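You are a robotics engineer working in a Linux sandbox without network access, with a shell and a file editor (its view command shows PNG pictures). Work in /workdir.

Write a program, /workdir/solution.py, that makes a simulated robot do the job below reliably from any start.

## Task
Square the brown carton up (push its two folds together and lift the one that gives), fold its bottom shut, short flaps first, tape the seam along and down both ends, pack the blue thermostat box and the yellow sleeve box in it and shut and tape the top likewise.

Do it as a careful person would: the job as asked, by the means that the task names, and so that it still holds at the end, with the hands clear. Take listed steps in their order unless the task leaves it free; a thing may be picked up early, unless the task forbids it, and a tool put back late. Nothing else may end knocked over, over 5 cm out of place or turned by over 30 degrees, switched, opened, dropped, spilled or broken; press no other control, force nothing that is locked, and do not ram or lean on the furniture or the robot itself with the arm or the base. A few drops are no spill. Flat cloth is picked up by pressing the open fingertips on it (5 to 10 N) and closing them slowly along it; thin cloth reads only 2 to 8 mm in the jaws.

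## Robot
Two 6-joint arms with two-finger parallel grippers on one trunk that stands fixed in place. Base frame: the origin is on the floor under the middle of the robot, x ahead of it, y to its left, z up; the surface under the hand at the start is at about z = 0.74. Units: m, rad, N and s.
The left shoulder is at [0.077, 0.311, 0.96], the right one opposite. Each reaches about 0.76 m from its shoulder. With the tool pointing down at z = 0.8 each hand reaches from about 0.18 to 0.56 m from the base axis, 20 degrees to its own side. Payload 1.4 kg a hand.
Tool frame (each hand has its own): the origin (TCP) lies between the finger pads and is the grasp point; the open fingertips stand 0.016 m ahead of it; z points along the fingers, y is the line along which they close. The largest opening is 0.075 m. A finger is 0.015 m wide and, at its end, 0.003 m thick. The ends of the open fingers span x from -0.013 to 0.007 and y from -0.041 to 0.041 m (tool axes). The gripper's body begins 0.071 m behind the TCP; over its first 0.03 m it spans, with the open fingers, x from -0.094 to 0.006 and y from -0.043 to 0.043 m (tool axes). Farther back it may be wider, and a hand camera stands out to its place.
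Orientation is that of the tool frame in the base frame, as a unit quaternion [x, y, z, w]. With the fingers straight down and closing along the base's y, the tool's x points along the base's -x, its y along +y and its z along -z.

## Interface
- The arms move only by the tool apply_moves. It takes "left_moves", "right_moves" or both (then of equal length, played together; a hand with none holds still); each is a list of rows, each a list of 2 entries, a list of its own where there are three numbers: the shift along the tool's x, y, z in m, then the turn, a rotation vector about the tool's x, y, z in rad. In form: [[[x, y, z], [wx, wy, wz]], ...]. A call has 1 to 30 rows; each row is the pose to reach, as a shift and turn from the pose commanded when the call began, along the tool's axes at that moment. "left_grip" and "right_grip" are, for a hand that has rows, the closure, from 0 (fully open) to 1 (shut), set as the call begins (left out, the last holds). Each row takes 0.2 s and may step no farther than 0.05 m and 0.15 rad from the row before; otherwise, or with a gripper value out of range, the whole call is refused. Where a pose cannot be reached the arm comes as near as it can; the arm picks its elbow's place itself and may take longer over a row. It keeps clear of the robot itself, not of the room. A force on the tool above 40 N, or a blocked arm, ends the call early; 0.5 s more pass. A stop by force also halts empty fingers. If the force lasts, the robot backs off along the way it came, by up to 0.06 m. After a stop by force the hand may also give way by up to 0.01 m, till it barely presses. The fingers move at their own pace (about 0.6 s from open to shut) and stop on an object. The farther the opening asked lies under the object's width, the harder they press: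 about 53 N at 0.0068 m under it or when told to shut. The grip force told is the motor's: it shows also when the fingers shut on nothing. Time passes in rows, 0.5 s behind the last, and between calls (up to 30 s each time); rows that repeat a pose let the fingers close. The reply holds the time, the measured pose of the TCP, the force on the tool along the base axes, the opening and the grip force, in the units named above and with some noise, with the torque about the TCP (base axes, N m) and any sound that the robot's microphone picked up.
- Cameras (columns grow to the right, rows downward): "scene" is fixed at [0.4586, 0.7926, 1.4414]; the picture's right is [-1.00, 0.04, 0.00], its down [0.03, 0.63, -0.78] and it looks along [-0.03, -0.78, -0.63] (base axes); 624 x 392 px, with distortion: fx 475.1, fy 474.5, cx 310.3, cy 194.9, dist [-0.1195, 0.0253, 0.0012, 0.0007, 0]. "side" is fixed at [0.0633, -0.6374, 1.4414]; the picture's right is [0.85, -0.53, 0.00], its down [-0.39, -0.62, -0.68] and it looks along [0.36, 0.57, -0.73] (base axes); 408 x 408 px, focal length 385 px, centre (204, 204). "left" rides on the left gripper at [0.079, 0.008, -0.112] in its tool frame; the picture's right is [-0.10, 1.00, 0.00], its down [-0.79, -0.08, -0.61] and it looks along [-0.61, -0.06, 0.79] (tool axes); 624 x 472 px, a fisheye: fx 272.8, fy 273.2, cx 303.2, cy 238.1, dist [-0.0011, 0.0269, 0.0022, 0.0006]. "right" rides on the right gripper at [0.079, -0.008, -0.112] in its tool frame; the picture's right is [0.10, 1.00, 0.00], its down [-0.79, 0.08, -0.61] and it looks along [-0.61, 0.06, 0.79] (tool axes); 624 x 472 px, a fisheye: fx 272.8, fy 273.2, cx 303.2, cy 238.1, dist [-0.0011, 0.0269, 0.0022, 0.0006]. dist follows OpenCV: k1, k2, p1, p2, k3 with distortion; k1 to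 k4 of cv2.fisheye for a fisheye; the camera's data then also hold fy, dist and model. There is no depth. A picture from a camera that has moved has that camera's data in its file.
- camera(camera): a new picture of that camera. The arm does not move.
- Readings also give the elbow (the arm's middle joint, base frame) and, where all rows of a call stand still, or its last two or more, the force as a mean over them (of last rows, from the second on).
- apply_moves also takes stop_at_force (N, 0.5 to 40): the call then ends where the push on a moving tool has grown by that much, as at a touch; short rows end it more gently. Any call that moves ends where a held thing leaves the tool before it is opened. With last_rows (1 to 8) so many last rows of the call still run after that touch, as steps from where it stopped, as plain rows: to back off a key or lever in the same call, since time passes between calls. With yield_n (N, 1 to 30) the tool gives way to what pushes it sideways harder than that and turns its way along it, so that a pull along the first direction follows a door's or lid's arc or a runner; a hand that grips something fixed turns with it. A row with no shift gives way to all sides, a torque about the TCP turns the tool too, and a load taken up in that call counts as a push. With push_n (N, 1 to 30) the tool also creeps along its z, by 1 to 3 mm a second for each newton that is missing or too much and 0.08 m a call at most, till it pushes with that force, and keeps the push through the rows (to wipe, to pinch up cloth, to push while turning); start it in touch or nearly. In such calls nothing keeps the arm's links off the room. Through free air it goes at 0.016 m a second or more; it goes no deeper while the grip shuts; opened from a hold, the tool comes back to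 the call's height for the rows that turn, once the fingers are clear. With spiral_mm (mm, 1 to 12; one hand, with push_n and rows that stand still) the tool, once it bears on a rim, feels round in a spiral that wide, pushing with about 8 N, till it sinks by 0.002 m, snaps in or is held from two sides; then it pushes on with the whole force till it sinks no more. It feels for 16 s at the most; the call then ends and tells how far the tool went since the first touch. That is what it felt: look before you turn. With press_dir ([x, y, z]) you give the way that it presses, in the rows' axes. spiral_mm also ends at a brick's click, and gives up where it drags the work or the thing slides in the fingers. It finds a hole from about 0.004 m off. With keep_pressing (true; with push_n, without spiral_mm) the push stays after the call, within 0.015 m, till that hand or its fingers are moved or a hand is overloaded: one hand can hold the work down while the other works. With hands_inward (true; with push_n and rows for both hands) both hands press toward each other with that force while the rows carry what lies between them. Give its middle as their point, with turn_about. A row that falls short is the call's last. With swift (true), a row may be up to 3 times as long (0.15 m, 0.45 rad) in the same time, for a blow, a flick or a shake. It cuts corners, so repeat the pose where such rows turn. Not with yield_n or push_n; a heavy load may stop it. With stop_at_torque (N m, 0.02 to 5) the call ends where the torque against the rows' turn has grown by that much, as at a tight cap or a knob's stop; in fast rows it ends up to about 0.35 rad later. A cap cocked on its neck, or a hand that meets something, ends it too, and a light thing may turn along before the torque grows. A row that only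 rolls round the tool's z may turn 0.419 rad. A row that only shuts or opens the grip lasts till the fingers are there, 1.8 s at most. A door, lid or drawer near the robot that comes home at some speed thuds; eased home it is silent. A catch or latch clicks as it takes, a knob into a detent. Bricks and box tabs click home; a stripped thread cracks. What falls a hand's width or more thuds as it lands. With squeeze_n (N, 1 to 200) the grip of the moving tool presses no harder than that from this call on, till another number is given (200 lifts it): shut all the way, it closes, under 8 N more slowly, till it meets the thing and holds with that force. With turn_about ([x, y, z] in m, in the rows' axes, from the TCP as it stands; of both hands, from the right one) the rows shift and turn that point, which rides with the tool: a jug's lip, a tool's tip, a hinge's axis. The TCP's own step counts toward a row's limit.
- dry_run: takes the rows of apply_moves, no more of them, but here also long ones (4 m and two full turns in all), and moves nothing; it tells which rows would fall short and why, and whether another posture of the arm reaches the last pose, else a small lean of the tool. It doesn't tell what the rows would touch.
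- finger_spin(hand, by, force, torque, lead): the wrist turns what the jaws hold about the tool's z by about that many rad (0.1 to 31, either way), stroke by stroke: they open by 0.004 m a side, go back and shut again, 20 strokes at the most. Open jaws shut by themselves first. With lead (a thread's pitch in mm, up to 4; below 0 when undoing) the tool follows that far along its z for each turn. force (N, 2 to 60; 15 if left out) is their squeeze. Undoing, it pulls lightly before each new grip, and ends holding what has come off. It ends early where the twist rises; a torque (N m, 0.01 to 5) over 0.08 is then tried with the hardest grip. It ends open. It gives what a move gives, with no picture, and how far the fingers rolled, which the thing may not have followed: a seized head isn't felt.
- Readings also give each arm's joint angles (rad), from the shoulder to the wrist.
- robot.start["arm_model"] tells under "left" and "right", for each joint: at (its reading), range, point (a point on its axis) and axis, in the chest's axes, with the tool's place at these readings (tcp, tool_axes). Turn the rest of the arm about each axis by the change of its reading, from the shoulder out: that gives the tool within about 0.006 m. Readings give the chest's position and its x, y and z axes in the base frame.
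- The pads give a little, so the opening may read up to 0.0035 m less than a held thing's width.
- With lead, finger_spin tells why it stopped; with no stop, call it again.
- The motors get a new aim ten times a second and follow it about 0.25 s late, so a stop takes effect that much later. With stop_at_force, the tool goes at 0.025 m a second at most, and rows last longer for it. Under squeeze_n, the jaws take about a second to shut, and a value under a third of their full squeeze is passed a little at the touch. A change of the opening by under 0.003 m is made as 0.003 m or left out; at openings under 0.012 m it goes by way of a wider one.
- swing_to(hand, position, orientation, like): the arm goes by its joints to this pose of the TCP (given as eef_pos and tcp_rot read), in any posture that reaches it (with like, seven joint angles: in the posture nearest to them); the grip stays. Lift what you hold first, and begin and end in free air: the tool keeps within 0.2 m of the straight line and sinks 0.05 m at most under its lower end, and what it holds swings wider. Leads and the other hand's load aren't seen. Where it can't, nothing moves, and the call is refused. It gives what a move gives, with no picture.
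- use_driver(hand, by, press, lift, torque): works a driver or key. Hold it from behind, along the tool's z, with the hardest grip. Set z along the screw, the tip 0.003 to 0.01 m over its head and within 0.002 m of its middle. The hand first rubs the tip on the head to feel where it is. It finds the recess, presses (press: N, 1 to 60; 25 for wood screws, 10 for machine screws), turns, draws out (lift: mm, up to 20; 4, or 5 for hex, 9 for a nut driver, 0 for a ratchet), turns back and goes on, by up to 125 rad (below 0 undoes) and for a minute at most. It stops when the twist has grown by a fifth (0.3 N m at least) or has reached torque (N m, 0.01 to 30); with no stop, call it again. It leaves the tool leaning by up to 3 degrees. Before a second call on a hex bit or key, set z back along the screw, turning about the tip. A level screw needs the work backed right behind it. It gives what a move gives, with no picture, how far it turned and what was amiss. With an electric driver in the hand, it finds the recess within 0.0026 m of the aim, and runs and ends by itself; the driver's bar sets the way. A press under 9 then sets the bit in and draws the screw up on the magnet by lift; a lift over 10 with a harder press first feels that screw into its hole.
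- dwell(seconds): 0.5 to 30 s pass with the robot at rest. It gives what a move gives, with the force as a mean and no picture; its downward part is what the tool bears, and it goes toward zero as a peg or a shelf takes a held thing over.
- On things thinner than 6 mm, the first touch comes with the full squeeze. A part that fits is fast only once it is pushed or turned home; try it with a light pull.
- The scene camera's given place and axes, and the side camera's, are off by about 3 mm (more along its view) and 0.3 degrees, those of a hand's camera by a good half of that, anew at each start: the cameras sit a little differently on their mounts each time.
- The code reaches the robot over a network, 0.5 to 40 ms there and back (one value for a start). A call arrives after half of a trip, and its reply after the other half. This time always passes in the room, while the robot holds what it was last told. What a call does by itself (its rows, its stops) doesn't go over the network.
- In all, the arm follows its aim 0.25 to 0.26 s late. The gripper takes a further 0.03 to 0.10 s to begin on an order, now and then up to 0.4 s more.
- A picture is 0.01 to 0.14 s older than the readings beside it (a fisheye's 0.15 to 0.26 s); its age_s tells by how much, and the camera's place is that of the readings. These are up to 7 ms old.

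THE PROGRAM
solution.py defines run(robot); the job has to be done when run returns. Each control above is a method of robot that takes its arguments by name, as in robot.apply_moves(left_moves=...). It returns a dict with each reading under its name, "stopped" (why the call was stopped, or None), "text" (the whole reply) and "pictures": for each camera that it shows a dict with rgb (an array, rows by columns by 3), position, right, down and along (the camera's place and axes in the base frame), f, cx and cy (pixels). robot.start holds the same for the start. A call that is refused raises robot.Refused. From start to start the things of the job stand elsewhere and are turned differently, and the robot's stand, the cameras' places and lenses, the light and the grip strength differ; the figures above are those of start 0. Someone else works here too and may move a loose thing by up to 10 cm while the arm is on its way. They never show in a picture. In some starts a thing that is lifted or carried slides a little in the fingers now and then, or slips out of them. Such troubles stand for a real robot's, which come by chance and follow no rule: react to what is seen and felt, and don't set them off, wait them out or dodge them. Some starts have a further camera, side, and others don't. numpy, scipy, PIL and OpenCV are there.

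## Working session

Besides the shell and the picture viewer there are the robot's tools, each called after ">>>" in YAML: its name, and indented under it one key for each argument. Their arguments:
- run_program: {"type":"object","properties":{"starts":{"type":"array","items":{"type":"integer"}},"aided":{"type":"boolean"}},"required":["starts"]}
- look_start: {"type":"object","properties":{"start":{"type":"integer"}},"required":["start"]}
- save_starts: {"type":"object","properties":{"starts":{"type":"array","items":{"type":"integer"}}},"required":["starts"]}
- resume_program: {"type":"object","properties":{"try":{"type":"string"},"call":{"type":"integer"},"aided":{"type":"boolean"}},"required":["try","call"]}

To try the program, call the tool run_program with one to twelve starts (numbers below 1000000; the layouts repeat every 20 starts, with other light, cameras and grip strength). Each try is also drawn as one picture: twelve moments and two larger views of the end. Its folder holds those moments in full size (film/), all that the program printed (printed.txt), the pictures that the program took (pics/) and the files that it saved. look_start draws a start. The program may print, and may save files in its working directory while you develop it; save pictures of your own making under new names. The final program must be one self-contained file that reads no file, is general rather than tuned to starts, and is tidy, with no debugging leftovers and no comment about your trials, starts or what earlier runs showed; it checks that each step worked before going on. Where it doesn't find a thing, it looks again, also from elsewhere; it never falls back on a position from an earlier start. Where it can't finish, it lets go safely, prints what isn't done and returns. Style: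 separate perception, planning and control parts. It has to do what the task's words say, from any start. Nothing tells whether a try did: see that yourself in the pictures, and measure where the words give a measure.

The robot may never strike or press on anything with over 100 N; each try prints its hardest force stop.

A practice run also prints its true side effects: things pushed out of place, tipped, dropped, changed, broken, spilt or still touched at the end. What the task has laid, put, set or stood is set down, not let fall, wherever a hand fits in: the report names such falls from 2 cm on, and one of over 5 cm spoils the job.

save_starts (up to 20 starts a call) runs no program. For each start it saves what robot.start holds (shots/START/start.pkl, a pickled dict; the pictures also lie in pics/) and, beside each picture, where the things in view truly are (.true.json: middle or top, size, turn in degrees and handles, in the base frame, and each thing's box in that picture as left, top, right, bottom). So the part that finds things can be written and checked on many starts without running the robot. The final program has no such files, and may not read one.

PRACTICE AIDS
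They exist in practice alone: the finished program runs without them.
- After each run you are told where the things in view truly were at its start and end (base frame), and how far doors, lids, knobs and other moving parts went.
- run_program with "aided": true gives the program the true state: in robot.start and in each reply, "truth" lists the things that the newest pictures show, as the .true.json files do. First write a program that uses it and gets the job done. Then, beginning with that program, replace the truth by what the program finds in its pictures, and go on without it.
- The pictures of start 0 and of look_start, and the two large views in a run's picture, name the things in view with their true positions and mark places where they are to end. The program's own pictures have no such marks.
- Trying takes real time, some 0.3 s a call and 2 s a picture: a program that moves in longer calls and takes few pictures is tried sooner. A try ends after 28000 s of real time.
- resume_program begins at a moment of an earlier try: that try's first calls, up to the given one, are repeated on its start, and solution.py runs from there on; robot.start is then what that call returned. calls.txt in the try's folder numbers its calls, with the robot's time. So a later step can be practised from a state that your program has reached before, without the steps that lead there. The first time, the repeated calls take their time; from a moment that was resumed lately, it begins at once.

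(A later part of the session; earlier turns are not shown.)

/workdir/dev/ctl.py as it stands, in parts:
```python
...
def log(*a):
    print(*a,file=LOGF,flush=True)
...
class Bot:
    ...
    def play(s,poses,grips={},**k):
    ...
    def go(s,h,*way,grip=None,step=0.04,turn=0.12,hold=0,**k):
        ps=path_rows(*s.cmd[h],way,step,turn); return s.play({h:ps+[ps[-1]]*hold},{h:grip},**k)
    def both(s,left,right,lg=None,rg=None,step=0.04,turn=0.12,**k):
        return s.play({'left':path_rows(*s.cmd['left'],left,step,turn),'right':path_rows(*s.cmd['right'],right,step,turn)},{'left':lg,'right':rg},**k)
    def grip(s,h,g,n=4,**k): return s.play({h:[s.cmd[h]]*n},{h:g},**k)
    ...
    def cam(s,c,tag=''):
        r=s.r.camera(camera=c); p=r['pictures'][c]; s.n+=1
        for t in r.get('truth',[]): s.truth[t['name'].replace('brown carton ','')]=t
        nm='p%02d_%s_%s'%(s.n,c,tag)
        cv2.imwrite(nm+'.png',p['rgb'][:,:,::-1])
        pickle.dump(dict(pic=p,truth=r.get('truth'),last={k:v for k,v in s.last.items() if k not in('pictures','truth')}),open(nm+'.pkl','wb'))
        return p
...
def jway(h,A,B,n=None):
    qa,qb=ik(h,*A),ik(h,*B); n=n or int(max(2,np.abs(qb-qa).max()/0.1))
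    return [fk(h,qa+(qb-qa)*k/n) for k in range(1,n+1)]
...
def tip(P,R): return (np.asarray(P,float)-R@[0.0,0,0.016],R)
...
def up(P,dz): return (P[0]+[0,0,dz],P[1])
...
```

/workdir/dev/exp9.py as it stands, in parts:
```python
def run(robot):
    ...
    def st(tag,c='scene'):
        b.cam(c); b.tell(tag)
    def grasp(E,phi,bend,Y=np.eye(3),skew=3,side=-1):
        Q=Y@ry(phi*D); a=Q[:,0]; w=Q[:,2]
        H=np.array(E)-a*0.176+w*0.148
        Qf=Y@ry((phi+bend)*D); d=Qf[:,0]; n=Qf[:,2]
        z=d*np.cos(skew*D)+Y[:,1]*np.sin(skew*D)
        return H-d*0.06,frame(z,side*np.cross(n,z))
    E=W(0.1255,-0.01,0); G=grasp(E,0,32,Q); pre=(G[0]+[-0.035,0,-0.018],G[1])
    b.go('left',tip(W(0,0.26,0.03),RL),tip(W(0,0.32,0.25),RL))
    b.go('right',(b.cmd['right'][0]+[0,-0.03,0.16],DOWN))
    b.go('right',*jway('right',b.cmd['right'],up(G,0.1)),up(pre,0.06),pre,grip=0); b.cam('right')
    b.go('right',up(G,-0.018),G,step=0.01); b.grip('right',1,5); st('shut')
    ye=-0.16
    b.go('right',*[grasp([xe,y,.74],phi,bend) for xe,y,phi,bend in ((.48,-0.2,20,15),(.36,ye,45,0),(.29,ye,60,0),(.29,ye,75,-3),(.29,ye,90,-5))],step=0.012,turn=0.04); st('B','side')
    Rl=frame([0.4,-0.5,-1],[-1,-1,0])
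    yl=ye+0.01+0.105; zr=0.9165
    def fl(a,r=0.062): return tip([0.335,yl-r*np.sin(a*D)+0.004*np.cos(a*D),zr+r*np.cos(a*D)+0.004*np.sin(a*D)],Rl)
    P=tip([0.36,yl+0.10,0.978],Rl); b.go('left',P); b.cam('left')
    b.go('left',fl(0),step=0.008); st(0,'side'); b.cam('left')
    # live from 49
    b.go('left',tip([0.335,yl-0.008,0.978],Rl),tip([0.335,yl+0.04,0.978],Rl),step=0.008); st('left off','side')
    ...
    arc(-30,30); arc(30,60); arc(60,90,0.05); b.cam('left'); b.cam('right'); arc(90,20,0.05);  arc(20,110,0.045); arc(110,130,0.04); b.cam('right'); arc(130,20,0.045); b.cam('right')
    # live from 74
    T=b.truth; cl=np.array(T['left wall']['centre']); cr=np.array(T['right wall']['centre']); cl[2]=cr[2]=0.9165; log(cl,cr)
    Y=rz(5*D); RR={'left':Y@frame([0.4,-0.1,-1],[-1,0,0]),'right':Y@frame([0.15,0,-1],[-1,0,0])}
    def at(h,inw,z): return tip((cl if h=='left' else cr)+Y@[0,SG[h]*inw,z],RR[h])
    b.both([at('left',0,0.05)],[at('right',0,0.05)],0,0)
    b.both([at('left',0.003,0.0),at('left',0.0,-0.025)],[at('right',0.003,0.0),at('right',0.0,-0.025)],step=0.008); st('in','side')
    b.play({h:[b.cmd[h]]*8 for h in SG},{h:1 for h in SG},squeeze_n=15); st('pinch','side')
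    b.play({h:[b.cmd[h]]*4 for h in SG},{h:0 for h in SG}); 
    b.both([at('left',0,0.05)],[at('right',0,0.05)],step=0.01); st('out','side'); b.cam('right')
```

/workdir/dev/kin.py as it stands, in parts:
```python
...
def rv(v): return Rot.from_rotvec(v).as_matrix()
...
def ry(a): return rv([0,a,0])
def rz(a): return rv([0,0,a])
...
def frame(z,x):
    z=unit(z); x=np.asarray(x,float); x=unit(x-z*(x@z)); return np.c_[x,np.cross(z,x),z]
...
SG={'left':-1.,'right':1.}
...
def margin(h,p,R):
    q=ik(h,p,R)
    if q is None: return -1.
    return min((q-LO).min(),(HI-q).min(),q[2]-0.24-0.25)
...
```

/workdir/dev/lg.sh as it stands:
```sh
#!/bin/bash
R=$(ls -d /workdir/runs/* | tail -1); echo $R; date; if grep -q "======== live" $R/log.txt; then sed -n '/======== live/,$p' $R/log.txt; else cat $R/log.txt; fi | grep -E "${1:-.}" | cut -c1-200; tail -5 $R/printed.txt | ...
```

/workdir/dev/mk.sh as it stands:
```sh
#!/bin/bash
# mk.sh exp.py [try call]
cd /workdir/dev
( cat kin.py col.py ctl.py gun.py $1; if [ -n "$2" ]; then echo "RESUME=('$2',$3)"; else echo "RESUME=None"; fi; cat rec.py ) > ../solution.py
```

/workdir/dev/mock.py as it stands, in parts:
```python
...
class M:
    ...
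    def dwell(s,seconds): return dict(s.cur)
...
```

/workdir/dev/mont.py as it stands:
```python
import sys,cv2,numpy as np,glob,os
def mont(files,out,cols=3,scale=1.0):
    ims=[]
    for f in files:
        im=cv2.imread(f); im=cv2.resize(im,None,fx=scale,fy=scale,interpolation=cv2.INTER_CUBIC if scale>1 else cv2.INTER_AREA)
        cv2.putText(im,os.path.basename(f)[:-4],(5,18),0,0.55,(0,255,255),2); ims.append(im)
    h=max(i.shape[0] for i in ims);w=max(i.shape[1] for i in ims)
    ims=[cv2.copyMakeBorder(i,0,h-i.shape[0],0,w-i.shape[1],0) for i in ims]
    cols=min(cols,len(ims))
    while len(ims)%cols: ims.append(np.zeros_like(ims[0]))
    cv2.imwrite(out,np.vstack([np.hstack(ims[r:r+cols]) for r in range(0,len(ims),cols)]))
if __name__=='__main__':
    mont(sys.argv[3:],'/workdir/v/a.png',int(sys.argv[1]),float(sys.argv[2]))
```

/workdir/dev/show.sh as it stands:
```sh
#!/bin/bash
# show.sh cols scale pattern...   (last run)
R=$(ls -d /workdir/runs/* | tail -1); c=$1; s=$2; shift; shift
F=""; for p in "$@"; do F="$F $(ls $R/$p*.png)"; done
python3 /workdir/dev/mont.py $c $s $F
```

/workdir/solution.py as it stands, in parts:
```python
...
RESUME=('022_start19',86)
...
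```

```bash
cd /workdir/dev
cat > t.py <<'EOF'
exec(open('kin.py').read()); exec(open('col.py').read())
def flap_grip(C,yaw,which,end,th,pitch,side,r=0.052,inset=0.012):
    Y=rz(yaw*D); out=Y@[which,0,0]; ax=Y@[0,end,0]; up=np.array([0,0,1.])
    d=up*np.cos(th*D)-out*np.sin(th*D)
    z=-ax*np.cos(pitch*D)-d*np.sin(pitch*D); x=ax*np.sin(pitch*D)-d*np.cos(pitch*D)
    return np.array(C)+out*0.075+ax*(0.105-inset)+d*r,frame(z,side*x)
for C,yaw in (((.3675,-.172),6),((.38,-.05),0),((.42,-.05),0),((.38,0.0),0),((.42,-.05),15),((.42,-.05),-15)):
  for zr in (.9165,.841):
    print(C,yaw,zr)
    for h,end in (('left',1),('right',-1)):
      for which in (-1,1):
        for side in (1,-1):
          s=''
          for pitch in (-15,0,15,30,45,60):
            ok=[margin(h,*flap_grip((*C,zr),yaw,which,end,th,pitch,side))>0.03 for th in range(0,81,10)]
            s+=' %d:'%pitch+''.join('#' if o else '.' for o in ok)
          if s.count('#####')>0: print('  ',h[0],'near' if which<0 else 'far ',side,s)
EOF
python3 t.py
```

```text
(0.3675, -0.172) 6 0.9165
   l near 1  -15:......... 0:######### 15:######### 30:######### 45:########. 60:####.....
   l far  1  -15:......... 0:######### 15:######### 30:######### 45:######### 60:#########
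   r far  1  -15:......... 0:......... 15:......... 30:......... 45:.######## 60:#########
   r far  -1  -15:......... 0:......... 15:......... 30:..####### 45:.######## 60:#########
(0.3675, -0.172) 6 0.841
   l near 1  -15:......... 0:......... 15:######### 30:######### 45:########. 60:######...
   l far  1  -15:......... 0:#####.... 15:#######.. 30:########. 45:######### 60:#########
   r far  1  -15:......... 0:......... 15:......... 30:......... 45:########. 60:########.
   r far  -1  -15:......... 0:......... 15:......... 30:######### 45:######### 60:########.
(0.38, -0.05) 0 0.9165
   l near 1  -15:......... 0:######### 15:########. 30:######... 45:#####.... 60:####.....
   l far  1  -15:......... 0:########. 15:######### 30:######### 45:######### 60:#########
   l far  -1  -15:......... 0:.......## 15:....##### 30:######### 45:######### 60:#########
   r near -1  -15:......... 0:......... 15:######... 30:#####.... 45:####..... 60:###......
   r far  1  -15:......... 0:......... 15:######### 30:########. 45:########. 60:#########
   r far  -1  -15:......... 0:......... 15:######### 30:######### 45:######### 60:#########
(0.38, -0.05) 0 0.841
   l near 1  -15:......... 0:......... 15:########. 30:#######.. 45:######... 60:#####....
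   l far  1  -15:......... 0:####..... 15:#######.. 30:#######.. 45:########. 60:########.
   l far  -1  -15:......... 0:......... 15:....####. 30:########. 45:########. 60:########.
   r near 1  -15:......... 0:......... 15:######... 30:#####.... 45:#####.... 60:####.....
   r near -1  -15:......... 0:......... 15:#######.. 30:######... 45:######... 60:#####....
   r far  1  -15:......... 0:......... 15:########. 30:#######.. 45:#######.. 60:#######..
   r far  -1  -15:......... 0:......... 15:######### 30:########. 45:########. 60:#######..
(0.42, -0.05) 0 0.9165
   l near 1  -15:......... 0:######### 15:########. 30:######... 45:####..... 60:###......
   l far  1  -15:......... 0:######### 15:######### 30:######### 45:######### 60:#########
   l far  -1  -15:......... 0:.......## 15:....##### 30:######### 45:######### 60:#########
   r near -1  -15:......... 0:......... 15:#####.... 30:####..... 45:####..... 60:###......
   r far  1  -15:......... 0:......... 15:######### 30:######### 45:######### 60:#########
   r far  -1  -15:......... 0:......... 15:######### 30:######### 45:######### 60:#########
(0.42, -0.05) 0 0.841
   l near 1  -15:......... 0:..######. 15:########. 30:######... 45:#####.... 60:####.....
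   l far  1  -15:......... 0:######... 15:########. 30:########. 45:########. 60:########.
   l far  -1  -15:......... 0:.......## 15:....##### 30:########. 45:########. 60:########.
   r near 1  -15:......... 0:......... 15:#####.... 30:#####.... 45:####..... 60:####.....
   r near -1  -15:......... 0:......... 15:######... 30:######... 45:#####.... 60:####.....
   r far  1  -15:......... 0:......... 15:########. 30:########. 45:########. 60:########.
   r far  -1  -15:......... 0:......... 15:######### 30:######### 45:########. 60:########.
(0.38, 0.0) 0 0.9165
   l near 1  -15:......... 0:######### 15:#######.. 30:#####.... 45:####..... 60:###......
   l near -1  -15:......... 0:......... 15:.....###. 30:######... 45:#####.... 60:####.....
   l far  1  -15:......... 0:########. 15:########. 30:########. 45:######### 60:#########
   l far  -1  -15:......... 0:.......## 15:######### 30:######### 45:######### 60:#########
   r near 1  -15:......... 0:######### 15:#######.. 30:#####.... 45:####..... 60:###......
   r near -1  -15:......... 0:......... 15:.....###. 30:######... 45:#####.... 60:####.....
   r far  1  -15:......... 0:########. 15:########. 30:########. 45:######### 60:#########
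   r far  -1  -15:......... 0:.......## 15:######### 30:######### 45:######### 60:#########
(0.38, 0.0) 0 0.841
   l near 1  -15:......... 0:......... 15:########. 30:######... 45:#####.... 60:#####....
   l near -1  -15:......... 0:......... 15:.....###. 30:#######.. 45:######... 60:#####....
   l far  1  -15:......... 0:####..... 15:#######.. 30:#######.. 45:#######.. 60:########.
   l far  -1  -15:......... 0:......... 15:########. 30:########. 45:########. 60:########.
   r near 1  -15:......... 0:......... 15:########. 30:######... 45:#####.... 60:#####....
   r near -1  -15:......... 0:......... 15:.....###. 30:#######.. 45:######... 60:#####....
   r far  1  -15:......... 0:####..... 15:#######.. 30:#######.. 45:#######.. 60:########.
   r far  -1  -15:......... 0:......... 15:########. 30:########. 45:########. 60:########.
(0.42, -0.05) 15 0.9165
   l near 1  -15:......... 0:######### 15:######### 30:######### 45:#######.. 60:#####....
   l far  1  -15:......... 0:#######.. 15:########. 30:######### 45:######### 60:#########
   r far  1  -15:......... 0:......... 15:......... 30:..####### 45:.######## 60:.########
   r far  -1  -15:......... 0:......... 15:....####. 30:..####### 45:.######## 60:.########
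(0.42, -0.05) 15 0.841
   l near 1  -15:......... 0:......... 15:######### 30:######### 45:########. 60:######...
   l far  1  -15:......... 0:###...... 15:######... 30:#######.. 45:########. 60:#########
   r far  1  -15:......... 0:......... 15:......... 30:.######## 45:########. 60:########.
   r far  -1  -15:......... 0:......... 15:...#####. 30:.######## 45:######### 60:#########
(0.42, -0.05) -15 0.9165
   l far  1  -15:......... 0:......... 15:.######## 30:.######## 45:.######## 60:.########
   l far  -1  -15:......... 0:......... 15:######### 30:.######## 45:.######## 60:.########
   r near 1  -15:......... 0:########. 15:########. 30:#######.. 45:#####.... 60:####.....
   r far  1  -15:......... 0:#######.. 15:########. 30:########. 45:########. 60:#########
   r far  -1  -15:......... 0:.......## 15:....##### 30:######### 45:########. 60:########.
(0.42, -0.05) -15 0.841
   l near -1  -15:......... 0:......... 15:#####.... 30:####..... 45:####..... 60:###......
   l far  1  -15:......... 0:......... 15:######### 30:######### 45:.#######. 60:.#######.
   l far  -1  -15:......... 0:......... 15:######### 30:######### 45:######### 60:#########
   r near 1  -15:......... 0:......... 15:########. 30:########. 45:######... 60:#####....
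   r far  1  -15:......... 0:###...... 15:######... 30:#######.. 45:#######.. 60:########.
   r far  -1  -15:......... 0:......... 15:....###.. 30:#######.. 45:#######.. 60:#######..
```

```bash
cd /workdir/dev; python3 - <<'EOF'
s=open('exp9.py').read()
i=s.index("    ye=-0.16")
s=s[:i]+'''    ye=-0.06
    b.go('right',*[grasp([xe,y,.74],phi,bend) for xe,y,phi,bend in ((.48,-0.2,20,15),(.36,-0.12,45,0),(.30,ye,60,0),(.30,ye,75,-3),(.30,ye,90,-5))],step=0.012,turn=0.04); st('B','side')
    Rl=frame([0.4,-0.5,-1],[-1,-1,0])
    yl=ye+0.01+0.105; zr=0.9165
    b.go('left',tip([0.36,yl+0.13,0.978],Rl)); b.cam('left')
    b.go('left',tip([0.345,yl+0.004,0.978],Rl),tip([0.345,yl-0.008,0.978],Rl),tip([0.345,yl+0.04,0.978],Rl),step=0.008); st('left off','side')
    b.grip('right',0); b.go('right',(b.cmd['right'][0]+[-0.01,0,0.035],b.cmd['right'][1])); st('free','side')
    def carton(zr):
        T=b.truth; cl=np.array(T['left wall']['centre']); cr=np.array(T['right wall']['centre']); C=(cl+cr)/2; C[2]=zr
        if cl[1]<cr[1]: cl,cr=cr,cl
        yaw=np.arctan2(-(cl-cr)[0],(cl-cr)[1]); log('carton',C,yaw/D); Y=rz(yaw)
        return C,Y,lambda x,y,z: C+Y@[x,y,z]
    def short_flaps(zr):
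        C,Y,W=carton(zr); RR={h:Y@frame([0.3,0.2*SG[h],-1],[-1,0,0]) for h in SG}
        def fl(h,a,r=0.06,lag=0.008):
            return tip(W(0,SG[h]*(-0.1065+r*np.sin(a*D)+(lag-0.006)*np.cos(a*D)),r*np.cos(a*D)+0.002*np.sin(a*D)),RR[h])
        b.go('right',(fl('right',-40)[0]+[0,-0.03,0.07],RR['right']))
        b.both([fl('left',-30)],[fl('right',-30)],1,1)
        b.play({h:[fl(h,a,np.interp(a,[60,90,110,130],[.06,.05,.045,.04])) for a in range(-24,127,6)] for h in SG}); st('short','side')
        b.play({h:[fl(h,a,0.045) for a in range(120,19,-10)] for h in SG}); st('rel','side')
        C,Y,W=carton(zr); RR={h:Y@frame([0.25,0,-1],[-1,0,0]) for h in SG}
        def at(h,inw,z): return tip(W(0,SG[h]*(inw-0.1065),z),RR[h])
        b.both([at('left',0,0.05)],[at('right',0,0.05)],0,0)
        b.both([at('left',0.003,0.0),at('left',0.0,-0.025)],[at('right',0.003,0.0),at('right',0.0,-0.025)],step=0.008); st('in','side')
        b.play({h:[b.cmd[h]]*8 for h in SG},{h:1 for h in SG},squeeze_n=15); st('pinch','side')
        b.play({h:[b.cmd[h]]*4 for h in SG},{h:0 for h in SG},squeeze_n=200)
        b.both([at('left',0,0.05),at('left',-0.08,0.07)],[at('right',0,0.05),at('right',-0.08,0.07)],step=0.015); st('out','side')
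    def long_flaps(zr):
        C,Y,W=carton(zr)
        def fg(h,th,back=0,r=0.054,inset=0.012):
            which,end,pitch=(-1,1,8) if h=='left' else (1,-1,17)
            out=Y@[which,0,0]; ax=Y@[0,end,0]; d=np.array([0,0,1.])*np.cos(th*D)-out*np.sin(th*D)
            z=-ax*np.cos(pitch*D)-d*np.sin(pitch*D); x=ax*np.sin(pitch*D)-d*np.cos(pitch*D)
            return C+out*0.076+ax*(0.105-inset)+d*r-z*back,frame(z,x)
        b.both(*[jway(h,b.cmd[h],fg(h,0,0.06)) for h in SG]); b.cam('left'); b.cam('right')
        b.both(*[[fg(h,0)] for h in SG],step=0.01)
        b.play({h:[b.cmd[h]]*5 for h in SG},{h:1 for h in SG}); st('grip','side')
        def roll(a0,a1,b0,b1,n=8):
            b.play({'left':[fg('left',a) for a in np.linspace(a0,a1,n+1)[1:]],'right':[fg('right',a) for a in np.linspace(b0,b1,n+1)[1:]]}); st((a1,b1),'side')
        roll(0,25,0,25,4); roll(25,55,25,55,5); roll(55,80,55,50,4); b.cam('left'); b.cam('right'); roll(80,45,50,80,6); b.cam('left'); b.cam('right'); roll(45,38,80,38,6)
        b.play({h:[b.cmd[h]]*4 for h in SG},{h:0.5 for h in SG}); b.both(*[[fg(h,38,0.06)] for h in SG],step=0.015); st('off','side')
    short_flaps(zr); long_flaps(zr)
'''
open('exp11.py','w').write(s)
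EOF
grep -n "shut" ../runs/021_start19/log.txt; ./mk.sh exp11.py 021_start19 43; python3 mock.py 19 | tail -n +3
```

```text
42:# [42] shut carton [0.4, -0.117, 0.749] -86.0 4 | bbf=-27 btf=0 bw=126 fbf=0 ftf=4 lbf=0 ltf=0 lw=54 rbf=-0 rtf=-0 rw=54
======== live from call 43
LOW MARGIN right -0.2270776191008499 [ 0.4328 -0.06    1.0108] [ 0.6553  0.9011  0.3764  1.763   1.5823 -0.9184]
carton [ 0.3765 -0.1115  0.9165] 1.8822824430107545
LOW MARGIN right -0.10468069505723743 [ 0.4288 -0.0763  1.0133] [ 0.6194  0.7594  0.6261  1.6406  1.5653 -0.8426]
carton [ 0.3765 -0.1115  0.9165] 1.8822824430107545
carton [ 0.3765 -0.1115  0.9165] 1.8822824430107545
LOW MARGIN right -0.5210529541517286 [ 0.3786 -0.2866  0.9815] [-0.1078  0.4279  1.3403  1.5613  1.063  -1.0427]
LOW MARGIN right -0.4593091985556168 [ 0.4571 -0.2497  0.9851] [-0.2341  0.8008  1.0574  1.9952  0.3965 -2.3228]
LOW MARGIN right -0.10694340638371957 [ 0.4555 -0.202   0.9705] [-0.1194  0.683   1.2764  1.6428  0.3325 -2.0542]
LOW MARGIN right -0.1547947212492704 [ 0.4496 -0.2021  0.9702] [-0.1256  0.5971  1.4116  1.523   0.3196 -2.0935]
LOW MARGIN right -0.313187334520991 [ 0.4277 -0.2029  0.9628] [-0.1537  0.328   1.8729  1.0576  0.2551 -2.2526]
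LOW MARGIN right -0.30989342064654846 [ 0.412  -0.2034  0.9484] [-0.1809  0.1895  2.2297  0.5641  0.176  -2.3694]
LOW MARGIN right -0.3194799804893296 [ 0.4113 -0.2034  0.9475] [-0.1822  0.1856  2.2481  0.5316  0.1712 -2.3727]
LOW MARGIN right -0.319247059575249 [ 0.4039 -0.2036  0.9323] [-0.1981  0.1947  2.5152 -0.1257  0.1009 -2.2974]
LOW MARGIN right -0.2358230751209467 [ 0.4223 -0.203   0.9591] [-0.1623  0.2729  1.9882  0.9189  0.2327 -2.2953]
LOW MARGIN right -0.8967267967714219 [ 0.4201 -0.2175  0.9625] [-0.2085  0.3204  1.9178  1.1328  0.2389 -2.4917]
```

```bash
cd /workdir/dev; python3 - <<'EOF'
s=open('exp9.py').read(); t=open('exp11.py').read()
i=s.index("    b.play({h:[b.cmd[h]]*4 for h in SG},{h:0 for h in SG}); \n")
s=s[:i]+'''    # live from 79
    Cn=np.array([0.38,-0.04,0.9165]); Co=(cl+cr)/2; Yn=rz(-5*D)
    mv=lambda P,dz: (Cn+Yn@(P[0]-Co)+[0,0,dz],Yn@P[1])
    P={h:b.cmd[h] for h in SG}
    b.both(*[[up(P[h],0.012),mv(P[h],0.012),mv(P[h],0)] for h in SG],step=0.015); st('moved','side')
    b.play({h:[b.cmd[h]]*4 for h in SG},{h:0 for h in SG},squeeze_n=200)
    b.both(*[[up(b.cmd[h],0.06),(b.cmd[h][0]+[-0.02,-0.08*SG[h],0.08],ry(-8*D)@b.cmd[h][1])] for h in SG],step=0.015); st('out','side')
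    zr=0.9165
'''+t[t.index("    def carton(zr)"):t.index("    def short_flaps")].replace("        if cl[1]<cr[1]","        if MOCK and REC.k>RESUME[1]: return np.array([.38,-.04,zr]),np.eye(3),lambda x,y,z: np.array([.38,-.04,zr])+[x,y,z]\n        if cl[1]<cr[1]")+t[t.index("    def long_flaps"):t.index("    short_flaps(zr); long")]+"    long_flaps(zr)\n"
open('exp11.py','w').write(s)
EOF
./mk.sh exp11.py 021_start19 79; python3 mock.py 19 | tail -n +3
```

```text
[ 0.351  -0.056   0.9165] [ 0.37   -0.268   0.9165]
======== live from call 79
```

>>> resume_program:
  try: "021_start19"
  call: 79
  aided: true

```text
start 19: the program ran to its end; ended at 129 s after 5 calls; force stops 0; side effects: none; picture: runs/024_start19/film.png
truly, at the start (base frame, m): brown carton middle [0.4, -0.152, 0.742], turned -87.0 degrees; blue thermostat box middle [0.406, 0.105, 0.76], turned -89.0 degrees; brown carton inside top [0.356, -0.154, 0.818], turned -87.0 degrees; yellow sleeve box middle [0.52, 0.207, 0.76], turned -124.0 degrees; brown carton left bottom flap middle [0.314, -0.127, 0.748], turned to 0.0 degrees (shut 90.0, open 0.0); brown carton front bottom flap middle [0.312, -0.157, 0.742], turned to 0.0 degrees (shut 90.0, open 0.0); brown carton left wall middle [0.399, -0.122, 0.748], turned to 2.0 degrees (shut 90.0, open 0.0); brown carton back bottom flap middle [0.32, -0.306, 0.751], turned to 0.0 degrees (shut 90.0, open 0.0); brown carton left top flap middle [0.484, -0.118, 0.748], turned to 0.0 degrees (shut 90.0, open 0.0); brown carton back wall middle [0.408, -0.302, 0.751], turned to 178.0 degrees (shut 90.0, open 0.0); brown carton front top flap middle [0.489, -0.147, 0.742], turned to 0.0 degrees (shut 90.0, open 0.0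); brown carton right bottom flap middle [0.325, -0.336, 0.744], turned to -0.0 degrees (shut 90.0, open 0.0); brown carton right wall middle [0.41, -0.332, 0.744], turned to 2.0 degrees (shut 90.0, open 0.0); brown carton back top flap middle [0.497, -0.297, 0.751], turned to 0.0 degrees (shut 90.0, open 0.0)
truly, at the end (base frame, m): brown carton middle [0.308, -0.054, 0.866], turned -88.0 degrees; blue thermostat box middle [0.28, 0.238, 0.76], turned 1.0 degrees; brown carton inside top [0.384, -0.052, 0.911], turned -88.0 degrees; yellow sleeve box middle [0.52, 0.207, 0.76], turned -124.0 degrees; brown carton right bottom flap middle [0.389, -0.126, 0.9], turned to 110.3 degrees (shut 90.0, open 0.0); brown carton right wall middle [0.388, -0.162, 0.866], turned to 87.3 degrees (shut 90.0, open 0.0); brown carton left wall middle [0.381, 0.052, 0.866], turned to 87.3 degrees (shut 90.0, open 0.0); brown carton left bottom flap middle [0.381, 0.016, 0.9], turned to 110.2 degrees (shut 90.0, open 0.0); brown carton front bottom flap middle [0.307, -0.054, 0.955], turned to -1.4 degrees (shut 90.0, open 0.0); brown carton back bottom flap middle [0.465, -0.056, 0.955], turned to -5.6 degrees (shut 90.0, open 0.0); brown carton right top flap middle [0.388, -0.161, 0.782], turned to 0.6 degrees (shut 90.0, open 0.0); brown carton left top flap middle [0.381, 0.052, 0.782], turned to -1.1 degrees (shut 90.0, open 0.0); brown carton back wall middle [0.461, -0.056, 0.866], turned to 92.7 degrees (shut 90.0, open 0.0); brown carton front top flap middle [0.309, -0.054, 0.778], turned to 1.3 degrees (shut 90.0, open 0.0); brown carton back top flap middle [0.461, -0.056, 0.778], turned to 1.4 degrees (shut 90.0, open 0.0); red tape gun middle [0.515, -0.572, 0.769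], turned 17.0 degrees
truly, parts that move: brown carton left bottom flap turns from 90 (shut) to 0 (open) degrees: 0 at the start, 0 to 172 on the way, 110.2 at the end; brown carton front bottom flap turns from 90 (shut) to 0 (open) degrees: 0 at the start, -1.5 to 0 on the way, -1.4 at the end; brown carton left wall turns from 90 (shut) to 0 (open) degrees: 2 at the start, 2 to 91.1 on the way, 87.3 at the end; brown carton back bottom flap turns from 90 (shut) to 0 (open) degrees: 0 at the start, -7 to 0 on the way, -5.6 at the end; brown carton left top flap turns from 90 (shut) to 0 (open) degrees: 0 at the start, -1.1 to 0 on the way, -1.1 at the end; brown carton back wall turns from 90 (shut) to 0 (open) degrees: 178 at the start, 88.9 to 178 on the way, 92.7 at the end; brown carton front top flap turns from 90 (shut) to 0 (open) degrees: 0 at the start, 0 to 1.4 on the way, 1.3 at the end; brown carton right bottom flap turns from 90 (shut) to 0 (open) degrees: -0 at the start, -0 to 172 on the way, 110.3 at the end
exit: margin
```

```bash
cd /workdir/dev; ./lg.sh; ls ../runs/024*/ | grep png | tail -16
```

```text
/workdir/runs/024_start19
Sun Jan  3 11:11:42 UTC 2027
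======== live from call 79
# [79] pinch carton [0.291, -0.175, 0.866] -85.0 90 | bbf=-7 btf=1 bw=89 fbf=-1 ftf=1 lbf=172 ltf=-1 lw=91 rbf=172 rtf=1 rw=91
 l [80] t=123.4 p [0.3725 0.0671 0.9071] err [-1.4 -0.8  0.8] [0.9 1.  0.6] F [1.2, -2.8, 3.8] w 0.0051
 r [80] t=123.4 p [ 0.3777 -0.1427  0.9054] err [-0.2  3.7 -1.9] [ 0.9 -0.4 -0.3] F [4.5, 1.9, 7.5] w 0.0074
# [81] moved carton [0.308, -0.05, 0.866] -89.0 90 | bbf=-6 btf=2 bw=89 fbf=-1 ftf=1 lbf=172 ltf=-1 lw=91 rbf=172 rtf=1 rw=91
 l [82] t=126.0 p [0.3727 0.0667 0.9073] err [-1.2 -1.2  1. ] [0.9 1.  0.7] F [-0.6, -0.5, 0.5] w 0.0749
 r [82] t=126.0 p [ 0.3769 -0.1456  0.9024] err [-1.   0.8 -4.9] [ 0.1 -0.1 -0.1] F [1.4, 0.4, 0.9] w 0.0749
 l [83] t=128.7 p [0.3545 0.1466 0.9875] err [ 0.6 -1.3  1.2] [0.5 0.7 0.7] F [4.0, -2.5, 2.1] w 0.0749
 r [83] t=128.7 p [ 0.3568 -0.2255  0.9843] err [-1.1  0.9 -3. ] [-0.7  0.3  0. ] F [5.4, 1.9, 2.4] w 0.0749
# [84] out carton [0.308, -0.054, 0.866] -88.0 90 | bbf=-6 btf=1 bw=93 fbf=-1 ftf=1 lbf=110 ltf=-1 lw=87 rbf=110 rtf=1 rw=87
carton [ 0.3845 -0.055   0.9165] 1.8734930135999273
LOW MARGIN right -0.1993594602482065 [ 0.4078 -0.2059  0.9747] [-0.0191  0.5325  1.3103  1.5555  0.6888 -1.4276]
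exit: margin
p22_side_.png
p23_side_.png
p24_side_.png
p25_side_.png
p26_left_.png
p27_right_.png
p28_side_.png
p29_side_.png
p30_side_.png
p31_right_.png
p32_side_.png
p33_right_.png
p34_side_.png
p35_side_.png
p36_side_.png
p37_side_.png
```

```bash
cd /workdir/dev; python3 - <<'EOF'
s=open('exp11.py').read()
s=s.replace("np.array([.38,-.04,zr]),np.eye(3),lambda x,y,z: np.array([.38,-.04,zr])+[x,y,z]","np.array([.3845,-.055,zr]),rz(2*D),lambda x,y,z: np.array([.3845,-.055,zr])+rz(2*D)@[x,y,z]")
s=s.replace("(1,-1,17)","(1,-1,22)")
s=s.replace("def fg(h,th,back=0,r=0.054,inset=0.012):","def fg(h,th,back=0,r=0.054,inset=0.012,lead=0):")
s=s.replace("return C+out*0.076+ax*(0.105-inset)+d*r-z*back,frame(z,x)","L=rv(np.cross([0,0,1.],-out)*lead*D); return C+out*0.076+ax*(0.105-inset)+d*r-L@z*back,L@frame(z,x)")
s=s.replace("jway(h,b.cmd[h],fg(h,0,0.06))","jway(h,b.cmd[h],fg(h,0,0.045,lead=18 if h=='right' else 0))").replace("[[fg(h,0)] for h in SG]","[[fg(h,0,lead=15 if h=='right' else 0)] for h in SG]")
s=s.replace("""        def roll(""","""        def roll(""").replace("roll(0,25,0,25,4)","roll(0,25,12,25,4)")
s=s.replace("roll(55,80,55,50,4); b.cam('left'); b.cam('right'); roll(80,45,50,80,6); b.cam('left'); b.cam('right'); roll(45,38,80,38,6)","roll(55,80,55,50,4); b.cam('left'); b.cam('right'); robot.dwell(seconds=30); roll(80,45,50,80,6); b.cam('left'); b.cam('right'); roll(45,38,80,38,6)")
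open('exp11.py','w').write(s)
EOF
./mk.sh exp11.py 024_start19 84; python3 mock.py 19 | tail -n +3
```

```text
[ 0.351  -0.056   0.9165] [ 0.37   -0.268   0.9165]
======== live from call 84
carton [ 0.3845 -0.055   0.9165] 1.8734930135999273
```

>>> resume_program:
  try: "024_start19"
  call: 84
  aided: true

```text
start 19: the program crashed; ended at 175 s after 20 calls; force stops 1, the hardest at 48 N; side effects: carton back bottom is still touched; carton front bottom is still touched; picture: runs/025_start19/film.png
truly, at the start (base frame, m): brown carton middle [0.4, -0.152, 0.742], turned -87.0 degrees; blue thermostat box middle [0.406, 0.105, 0.76], turned -89.0 degrees; brown carton inside top [0.356, -0.154, 0.818], turned -87.0 degrees; yellow sleeve box middle [0.52, 0.207, 0.76], turned -124.0 degrees; brown carton left bottom flap middle [0.314, -0.127, 0.748], turned to 0.0 degrees (shut 90.0, open 0.0); brown carton front bottom flap middle [0.312, -0.157, 0.742], turned to 0.0 degrees (shut 90.0, open 0.0); brown carton left wall middle [0.399, -0.122, 0.748], turned to 2.0 degrees (shut 90.0, open 0.0); brown carton back bottom flap middle [0.32, -0.306, 0.751], turned to 0.0 degrees (shut 90.0, open 0.0); brown carton left top flap middle [0.484, -0.118, 0.748], turned to 0.0 degrees (shut 90.0, open 0.0); brown carton back wall middle [0.408, -0.302, 0.751], turned to 178.0 degrees (shut 90.0, open 0.0); brown carton front top flap middle [0.489, -0.147, 0.742], turned to 0.0 degrees (shut 90.0, open 0.0); brown carton right bottom flap middle [0.325, -0.336, 0.744], turned to -0.0 degrees (shut 90.0, open 0.0); brown carton right wall middle [0.41, -0.332, 0.744], turned to 2.0 degrees (shut 90.0, open 0.0); brown carton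 back top flap middle [0.497, -0.297, 0.751], turned to 0.0 degrees (shut 90.0, open 0.0)
truly, at the end (base frame, m): brown carton middle [0.321, -0.054, 0.86], turned -84.0 degrees; blue thermostat box middle [0.28, 0.238, 0.76], turned 1.0 degrees; brown carton inside top [0.382, -0.05, 0.925], turned -84.0 degrees; yellow sleeve box middle [0.52, 0.207, 0.76], turned -124.0 degrees; brown carton left bottom flap middle [0.377, 0.019, 0.922], turned to 101.7 degrees (shut 90.0, open 0.0); brown carton right bottom flap middle [0.391, -0.119, 0.917], turned to 102.2 degrees (shut 90.0, open 0.0); brown carton left wall middle [0.384, 0.059, 0.886], turned to 89.3 degrees (shut 90.0, open 0.0); brown carton right wall middle [0.405, -0.154, 0.878], turned to 89.3 degrees (shut 90.0, open 0.0); brown carton back bottom flap middle [0.417, -0.049, 0.961], turned to 59.9 degrees (shut 90.0, open 0.0); brown carton front bottom flap middle [0.338, -0.055, 0.932], turned to 69.6 degrees (shut 90.0, open 0.0); brown carton back wall middle [0.468, -0.042, 0.904], turned to 90.7 degrees (shut 90.0, open 0.0); brown carton left top flap middle [0.408, 0.065, 0.805], turned to -1.0 degrees (shut 90.0, open 0.0); brown carton right top flap middle [0.429, -0.149, 0.797], turned to -0.6 degrees (shut 90.0, open 0.0); brown carton back top flap middle [0.493, -0.036, 0.819], turned to -0.1 degrees (shut 90.0, open 0.0); brown carton front top flap middle [0.318, -0.051, 0.778], turned to -44.0 degrees (shut 90.0, open 0.0); leaflet middle [0.773, -0.123, 0.873], turned -98.0 degrees
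truly, parts that move: brown carton left bottom flap turns from 90 (shut) to 0 (open) degrees: 0 at the start, 0 to 172 on the way, 101.7 at the end; brown carton front bottom flap turns from 90 (shut) to 0 (open) degrees: 0 at the start, -2.1 to 74.8 on the way, 69.6 at the end; brown carton left wall turns from 90 (shut) to 0 (open) degrees: 2 at the start, 2 to 91.1 on the way, 89.3 at the end; brown carton back bottom flap turns from 90 (shut) to 0 (open) degrees: 0 at the start, -7 to 59.9 on the way, 59.9 at the end; brown carton left top flap turns from 90 (shut) to 0 (open) degrees: 0 at the start, -1.1 to 0 on the way, -1 at the end; brown carton back wall turns from 90 (shut) to 0 (open) degrees: 178 at the start, 88.9 to 178 on the way, 90.7 at the end; brown carton front top flap turns from 90 (shut) to 0 (open) degrees: 0 at the start, -44 to 2 on the way, -44 at the end; brown carton right bottom flap turns from 90 (shut) to 0 (open) degrees: -0 at the start, -0 to 172 on the way, 102.2 at the end
Traceback (most recent call last):
  File "solution.py", line 322, in run
    try: _run(REC)
         ~~~~^^^^^
  File "solution.py", line 283, in run
    long_flaps(zr)
    ~~~~~~~~~~^^^^
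  File "solution.py", line 281, in long_flaps
    roll(0,25,12,25,4); roll(25,55,25,55,5); roll(55,80,55,50,4); b.cam('left'); b.cam('right'); robot.dwell(seconds=30); roll(80,45,50,80,6); b.cam('left'); b.cam('right'); roll(45,38,80,38,6)
                                                                                                                                                                              ~~~~^^^^^^^^^^^^^^^
  File "solution.py", line 280, in roll
    b.play({'left':[fg('left',a) for a in np.linspace(a0,a1,n+1)[1:]],'right':[fg('right',a) for a in np.linspace(b0,b1,n+1)[1:]]}); st((a1,b1),'side')
    ~~~~~~^^^^^^^^^^^^^^^^^^^^^^^^^^^^^^^^^^^^^^^^^^^^^^^^^^^^^^^^^^^^^^^^^^^^^^^^^^^^^^^^^^^^^^^^^^^^^^^^^^^^^^^^^^^^^^^^^^^^^^^^^
  File "solution.py", line 112, in play
    r=s.r.apply_moves(**a,**k); s.last=r
  File "solution.py", line 313, in call
    try: r=getattr(s._r,name)(**a)
           ~~~~~~~~~~~~~~~~~~^^^^^
Refused: row 1 steps farther than a row can; nothing moved
```

```bash
cd /workdir/dev; ./lg.sh; ./show.sh 3 0.7 p38 p39 p44 p45 p47 p48
```

```text
/workdir/runs/025_start19
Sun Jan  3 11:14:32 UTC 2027
======== live from call 84
# [84] out carton [0.308, -0.054, 0.866] -88.0 90 | bbf=-6 btf=1 bw=93 fbf=-1 ftf=1 lbf=110 ltf=-1 lw=87 rbf=110 rtf=1 rw=87
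carton [ 0.3845 -0.055   0.9165] 1.8734930135999273
 l [85] t=134.4 p [0.3054 0.0771 0.9783] err [ 1.4 -2.9  1.5] [0.8 0.5 0.6] F [2.0, -1.4, -1.1] w 0.0749
 r [85] t=134.4 p [ 0.4578 -0.1856  0.9827] err [-1.9  1.7 -3.8] [-1.2  0.5 -0.2] F [0.8, -0.4, 0.3] w 0.0749
 l [88] t=136.0 p [0.3058 0.034  0.9717] err [ 0.3 -1.5  1.2] [0.7 0.4 0.2] F [-2.7, 2.7, 0.4] w 0.0749
 r [88] t=136.0 p [ 0.4634 -0.1428  0.9664] err [-0.1  2.7 -4.1] [-0.4 -0.3  0.2] F [-1.5, -0.6, 1.1] w 0.0749
 l [89] t=137.9 p [0.3114 0.0334 0.9724] err [ 5.9 -2.1  1.9] [ 0.8 -0.7  1. ] F [0.8, -0.9, 1.2] w 0.0026
 r [89] t=137.9 p [ 0.4595 -0.1412  0.9659] err [-4.   4.3 -4.6] [-0.   1.2  0.2] F [-1.4, -0.5, 1.5] w 0.0026
# [90] grip carton [0.313, -0.058, 0.867] -86.0 90 | bbf=11 btf=1 bw=92 fbf=-2 ftf=1 lbf=102 ltf=-1 lw=88 rbf=102 rtf=1 rw=88
 l [91] t=139.2 p [0.3339 0.0338 0.9687] err [ 5.6 -2.4  3.3] [ 0.1 -2.4  0.4] F [-4.6, -0.5, -0.4] w 0.0026
 r [91] t=139.2 p [ 0.4434 -0.1442  0.9644] err [ 2.7  2.  -1. ] [-0.  -0.3 -0.1] F [5.4, -1.0, 4.6] w 0.0026
# [92] (25, 25) carton [0.308, -0.06, 0.867] -88.0 90 | bbf=23 btf=0 bw=91 fbf=20 ftf=2 lbf=102 ltf=-1 lw=89 rbf=102 rtf=1 rw=89
 l [93] t=140.8 p [0.3584 0.0343 0.9517] err [ 8.7 -2.6  4.2] [-0.  -3.   1.1] F [-3.4, 0.1, 5.4] w 0.0026
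 r [93] t=140.8 p [ 0.4222 -0.1446  0.9543] err [2.9 2.3 6.8] [ 0.3 -2.1  0.9] F [0.6, -0.4, 6.1] w 0.0026
# [94] (55, 55) carton [0.308, -0.06, 0.866] -87.0 90 | bbf=55 btf=0 bw=91 fbf=50 ftf=2 lbf=102 ltf=-1 lw=89 rbf=102 rtf=1 rw=89
 l [95] t=142.1 p [0.3672 0.0342 0.9286] err [ 8.5 -3.   2.7] [ 0.3 -2.7  2.4] F [1.5, 0.2, 2.7] w 0.0026
 r [95] t=142.1 p [ 0.4234 -0.1431  0.9563] err [1.2 3.7 5.1] [ 0.6 -3.   1.5] F [-0.7, -0.2, 3.6] w 0.0026
# [96] (80, 50) carton [0.306, -0.06, 0.866] -86.0 90 | bbf=51 btf=-1 bw=92 fbf=75 ftf=2 lbf=102 ltf=-1 lw=88 rbf=102 rtf=1 rw=88
 l [100] t=174.5 p [0.3547 0.0368 0.9445] err [ 11.    0.1 -10.2] [ 1.8 10.1  3.2] F [-2.2, 3.7, 4.5] w 0.0026
 r [100] t=174.5 p [ 0.4066 -0.1381  0.9712] err [-3.7  9.1 45.3] [3.9 1.  5.7] F [0.6, -1.2, 10.6] w 0.0026
   TEXT ['stops so far: 1, the hardest at 48 N', 'stopped in row 6 (right hand): the force on the tool passed its limit at 48 N (the readings are from after t
# [101] (45, 80) carton [0.321, -0.054, 0.861] -84.0 74 | bbf=60 btf=-0 bw=91 fbf=70 ftf=-44 lbf=102 ltf=-1 lw=89 rbf=102 rtf=-1 rw=89
           ~~~~~~~~~~~~^^
Refused: row 1 steps farther than a row can; nothing moved
```

View /workdir/v/a.png

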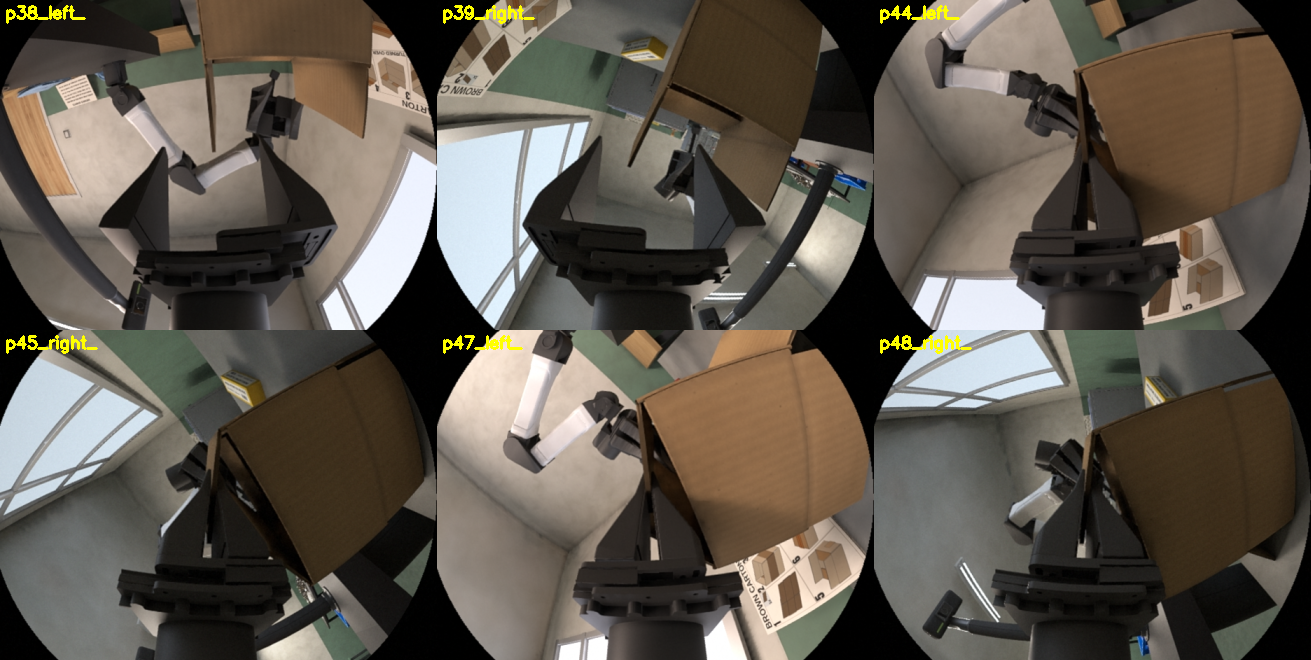

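```bash
cd /workdir/dev; python3 - <<'EOF'
s=open('exp11.py').read()
i=s.index("roll(80,45,50,80,6)"); j=s.index("    long_flaps(zr)")
s=s[:i]+'''
        b.go('left',fg('left',65),fg('left',55),grip=0.6,step=0.01); b.go('left',fg('left',50,0.06),step=0.01); st('left off','side')
        b.go('right',*[fg('right',a) for a in (56,62,68,74)]); st('far','side'); b.cam('right')
        b.go('right',*[fg('right',a) for a in (66,58,50,42)]); b.go('right',fg('right',42,0.06),grip=0.6,step=0.01); st('off','side'); robot.dwell(seconds=20); st('off','side'); b.cam('left')
'''+s[j:]
open('exp11.py','w').write(s)
EOF
./mk.sh exp11.py 025_start19 99; python3 mock.py 19 | tail -n +3
```

```text
[ 0.351  -0.056   0.9165] [ 0.37   -0.268   0.9165]
carton [ 0.3845 -0.055   0.9165] 1.8734930135999273
======== live from call 99
```

>>> resume_program:
  try: "025_start19"
  call: 99
  aided: true

```text
start 19: the program ran to its end; ended at 203 s after 12 calls; force stops 0; side effects: none; picture: runs/026_start19/film.png
truly, at the start (base frame, m): brown carton middle [0.4, -0.152, 0.742], turned -87.0 degrees; blue thermostat box middle [0.406, 0.105, 0.76], turned -89.0 degrees; brown carton inside top [0.356, -0.154, 0.818], turned -87.0 degrees; yellow sleeve box middle [0.52, 0.207, 0.76], turned -124.0 degrees; brown carton left bottom flap middle [0.314, -0.127, 0.748], turned to 0.0 degrees (shut 90.0, open 0.0); brown carton front bottom flap middle [0.312, -0.157, 0.742], turned to 0.0 degrees (shut 90.0, open 0.0); brown carton left wall middle [0.399, -0.122, 0.748], turned to 2.0 degrees (shut 90.0, open 0.0); brown carton back bottom flap middle [0.32, -0.306, 0.751], turned to 0.0 degrees (shut 90.0, open 0.0); brown carton left top flap middle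 [0.484, -0.118, 0.748], turned to 0.0 degrees (shut 90.0, open 0.0); brown carton back wall middle [0.408, -0.302, 0.751], turned to 178.0 degrees (shut 90.0, open 0.0); brown carton front top flap middle [0.489, -0.147, 0.742], turned to 0.0 degrees (shut 90.0, open 0.0); brown carton right bottom flap middle [0.325, -0.336, 0.744], turned to -0.0 degrees (shut 90.0, open 0.0); brown carton right wall middle [0.41, -0.332, 0.744], turned to 2.0 degrees (shut 90.0, open 0.0); brown carton back top flap middle [0.497, -0.297, 0.751], turned to 0.0 degrees (shut 90.0, open 0.0)
truly, at the end (base frame, m): brown carton middle [0.307, -0.059, 0.866], turned -89.0 degrees; blue thermostat box middle [0.28, 0.238, 0.76], turned 1.0 degrees; brown carton inside top [0.384, -0.057, 0.911], turned -89.0 degrees; yellow sleeve box middle [0.52, 0.207, 0.76], turned -124.0 degrees; brown carton right bottom flap middle [0.387, -0.13, 0.905], turned to 102.2 degrees (shut 90.0, open 0.0); brown carton right wall middle [0.387, -0.167, 0.866], turned to 87.4 degrees (shut 90.0, open 0.0); brown carton left bottom flap middle [0.381, 0.009, 0.905], turned to 101.8 degrees (shut 90.0, open 0.0); brown carton left wall middle [0.382, 0.047, 0.866], turned to 87.4 degrees (shut 90.0, open 0.0); brown carton back bottom flap middle [0.438, -0.062, 0.948], turned to 36.8 degrees (shut 90.0, open 0.0); brown carton front bottom flap middle [0.333, -0.058, 0.945], turned to 43.3 degrees (shut 90.0, open 0.0); brown carton back wall middle [0.461, -0.062, 0.866], turned to 92.6 degrees (shut 90.0, open 0.0); brown carton right top flap middle [0.386, -0.166, 0.782], turned to 0.6 degrees (shut 90.0, open 0.0); brown carton left top flap middle [0.382, 0.047, 0.782], turned to -1.0 degrees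 (shut 90.0, open 0.0); brown carton back top flap middle [0.461, -0.062, 0.778], turned to 0.6 degrees (shut 90.0, open 0.0); brown carton front top flap middle [0.308, -0.059, 0.778], turned to 0.8 degrees (shut 90.0, open 0.0); leaflet middle [0.773, -0.123, 0.873], turned -98.0 degrees
truly, parts that move: brown carton left bottom flap turns from 90 (shut) to 0 (open) degrees: 0 at the start, 0 to 110.2 on the way, 101.8 at the end; brown carton front bottom flap turns from 90 (shut) to 0 (open) degrees: 0 at the start, -2.1 to 74.8 on the way, 43.3 at the end; brown carton left wall turns from 90 (shut) to 0 (open) degrees: 2 at the start, 2 to 89.2 on the way, 87.4 at the end; brown carton back bottom flap turns from 90 (shut) to 0 (open) degrees: 0 at the start, -5.6 to 75.5 on the way, 36.8 at the end; brown carton left top flap turns from 90 (shut) to 0 (open) degrees: 0 at the start, -1.1 to 0 on the way, -1 at the end; brown carton back wall turns from 90 (shut) to 0 (open) degrees: 178 at the start, 90.8 to 178 on the way, 92.6 at the end; brown carton front top flap turns from 90 (shut) to 0 (open) degrees: 0 at the start, 0 to 2 on the way, 0.8 at the end; brown carton right bottom flap turns from 90 (shut) to 0 (open) degrees: -0 at the start, -0 to 110.3 on the way, 102.2 at the end
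```

```bash
cd /workdir/dev; ./lg.sh; ./show.sh 2 1 p48 p51
```

```text
/workdir/runs/026_start19
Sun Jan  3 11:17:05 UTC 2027
======== live from call 99
 l [100] t=174.8 p [0.3523 0.0351 0.9485] err [ 2.6 -1.8  1. ] [0.4 0.4 0.2] F [3.1, -1.5, -2.3] w 0.0294
 l [101] t=176.9 p [0.3535 0.0945 0.9557] err [ 2.2 -1.9 -0.9] [0.5 0.4 0.4] F [3.9, 1.7, -1.4] w 0.0294
# [102] left off carton [0.306, -0.06, 0.866] -86.0 90 | bbf=51 btf=-1 bw=92 fbf=43 ftf=2 lbf=102 ltf=-1 lw=88 rbf=102 rtf=1 rw=88
 r [103] t=178.5 p [ 0.4127 -0.1436  0.941 ] err [1.1 3.6 9.6] [ 0.3 -3.7  1.5] F [-0.9, -1.8, 8.1] w 0.0026
# [104] far carton [0.307, -0.059, 0.866] -86.0 90 | bbf=75 btf=1 bw=92 fbf=43 ftf=0 lbf=102 ltf=-1 lw=88 rbf=102 rtf=1 rw=88
 r [106] t=180.7 p [ 0.4297 -0.1429  0.9601] err [2.3 3.7 3.5] [ 0.4 -3.   1.3] F [-1.1, -0.2, 1.8] w 0.0026
 r [107] t=182.6 p [ 0.4136 -0.2029  0.9686] err [-0.6 -0.2 -4.7] [-1.   0.2 -0.1] F [-2.8, 2.1, -0.6] w 0.0294
# [108] off carton [0.307, -0.059, 0.866] -89.0 90 | bbf=37 btf=1 bw=93 fbf=43 ftf=1 lbf=102 ltf=-1 lw=87 rbf=102 rtf=1 rw=87
# [110] off carton [0.307, -0.059, 0.866] -89.0 90 | bbf=37 btf=1 bw=93 fbf=43 ftf=1 lbf=102 ltf=-1 lw=87 rbf=102 rtf=1 rw=87
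```

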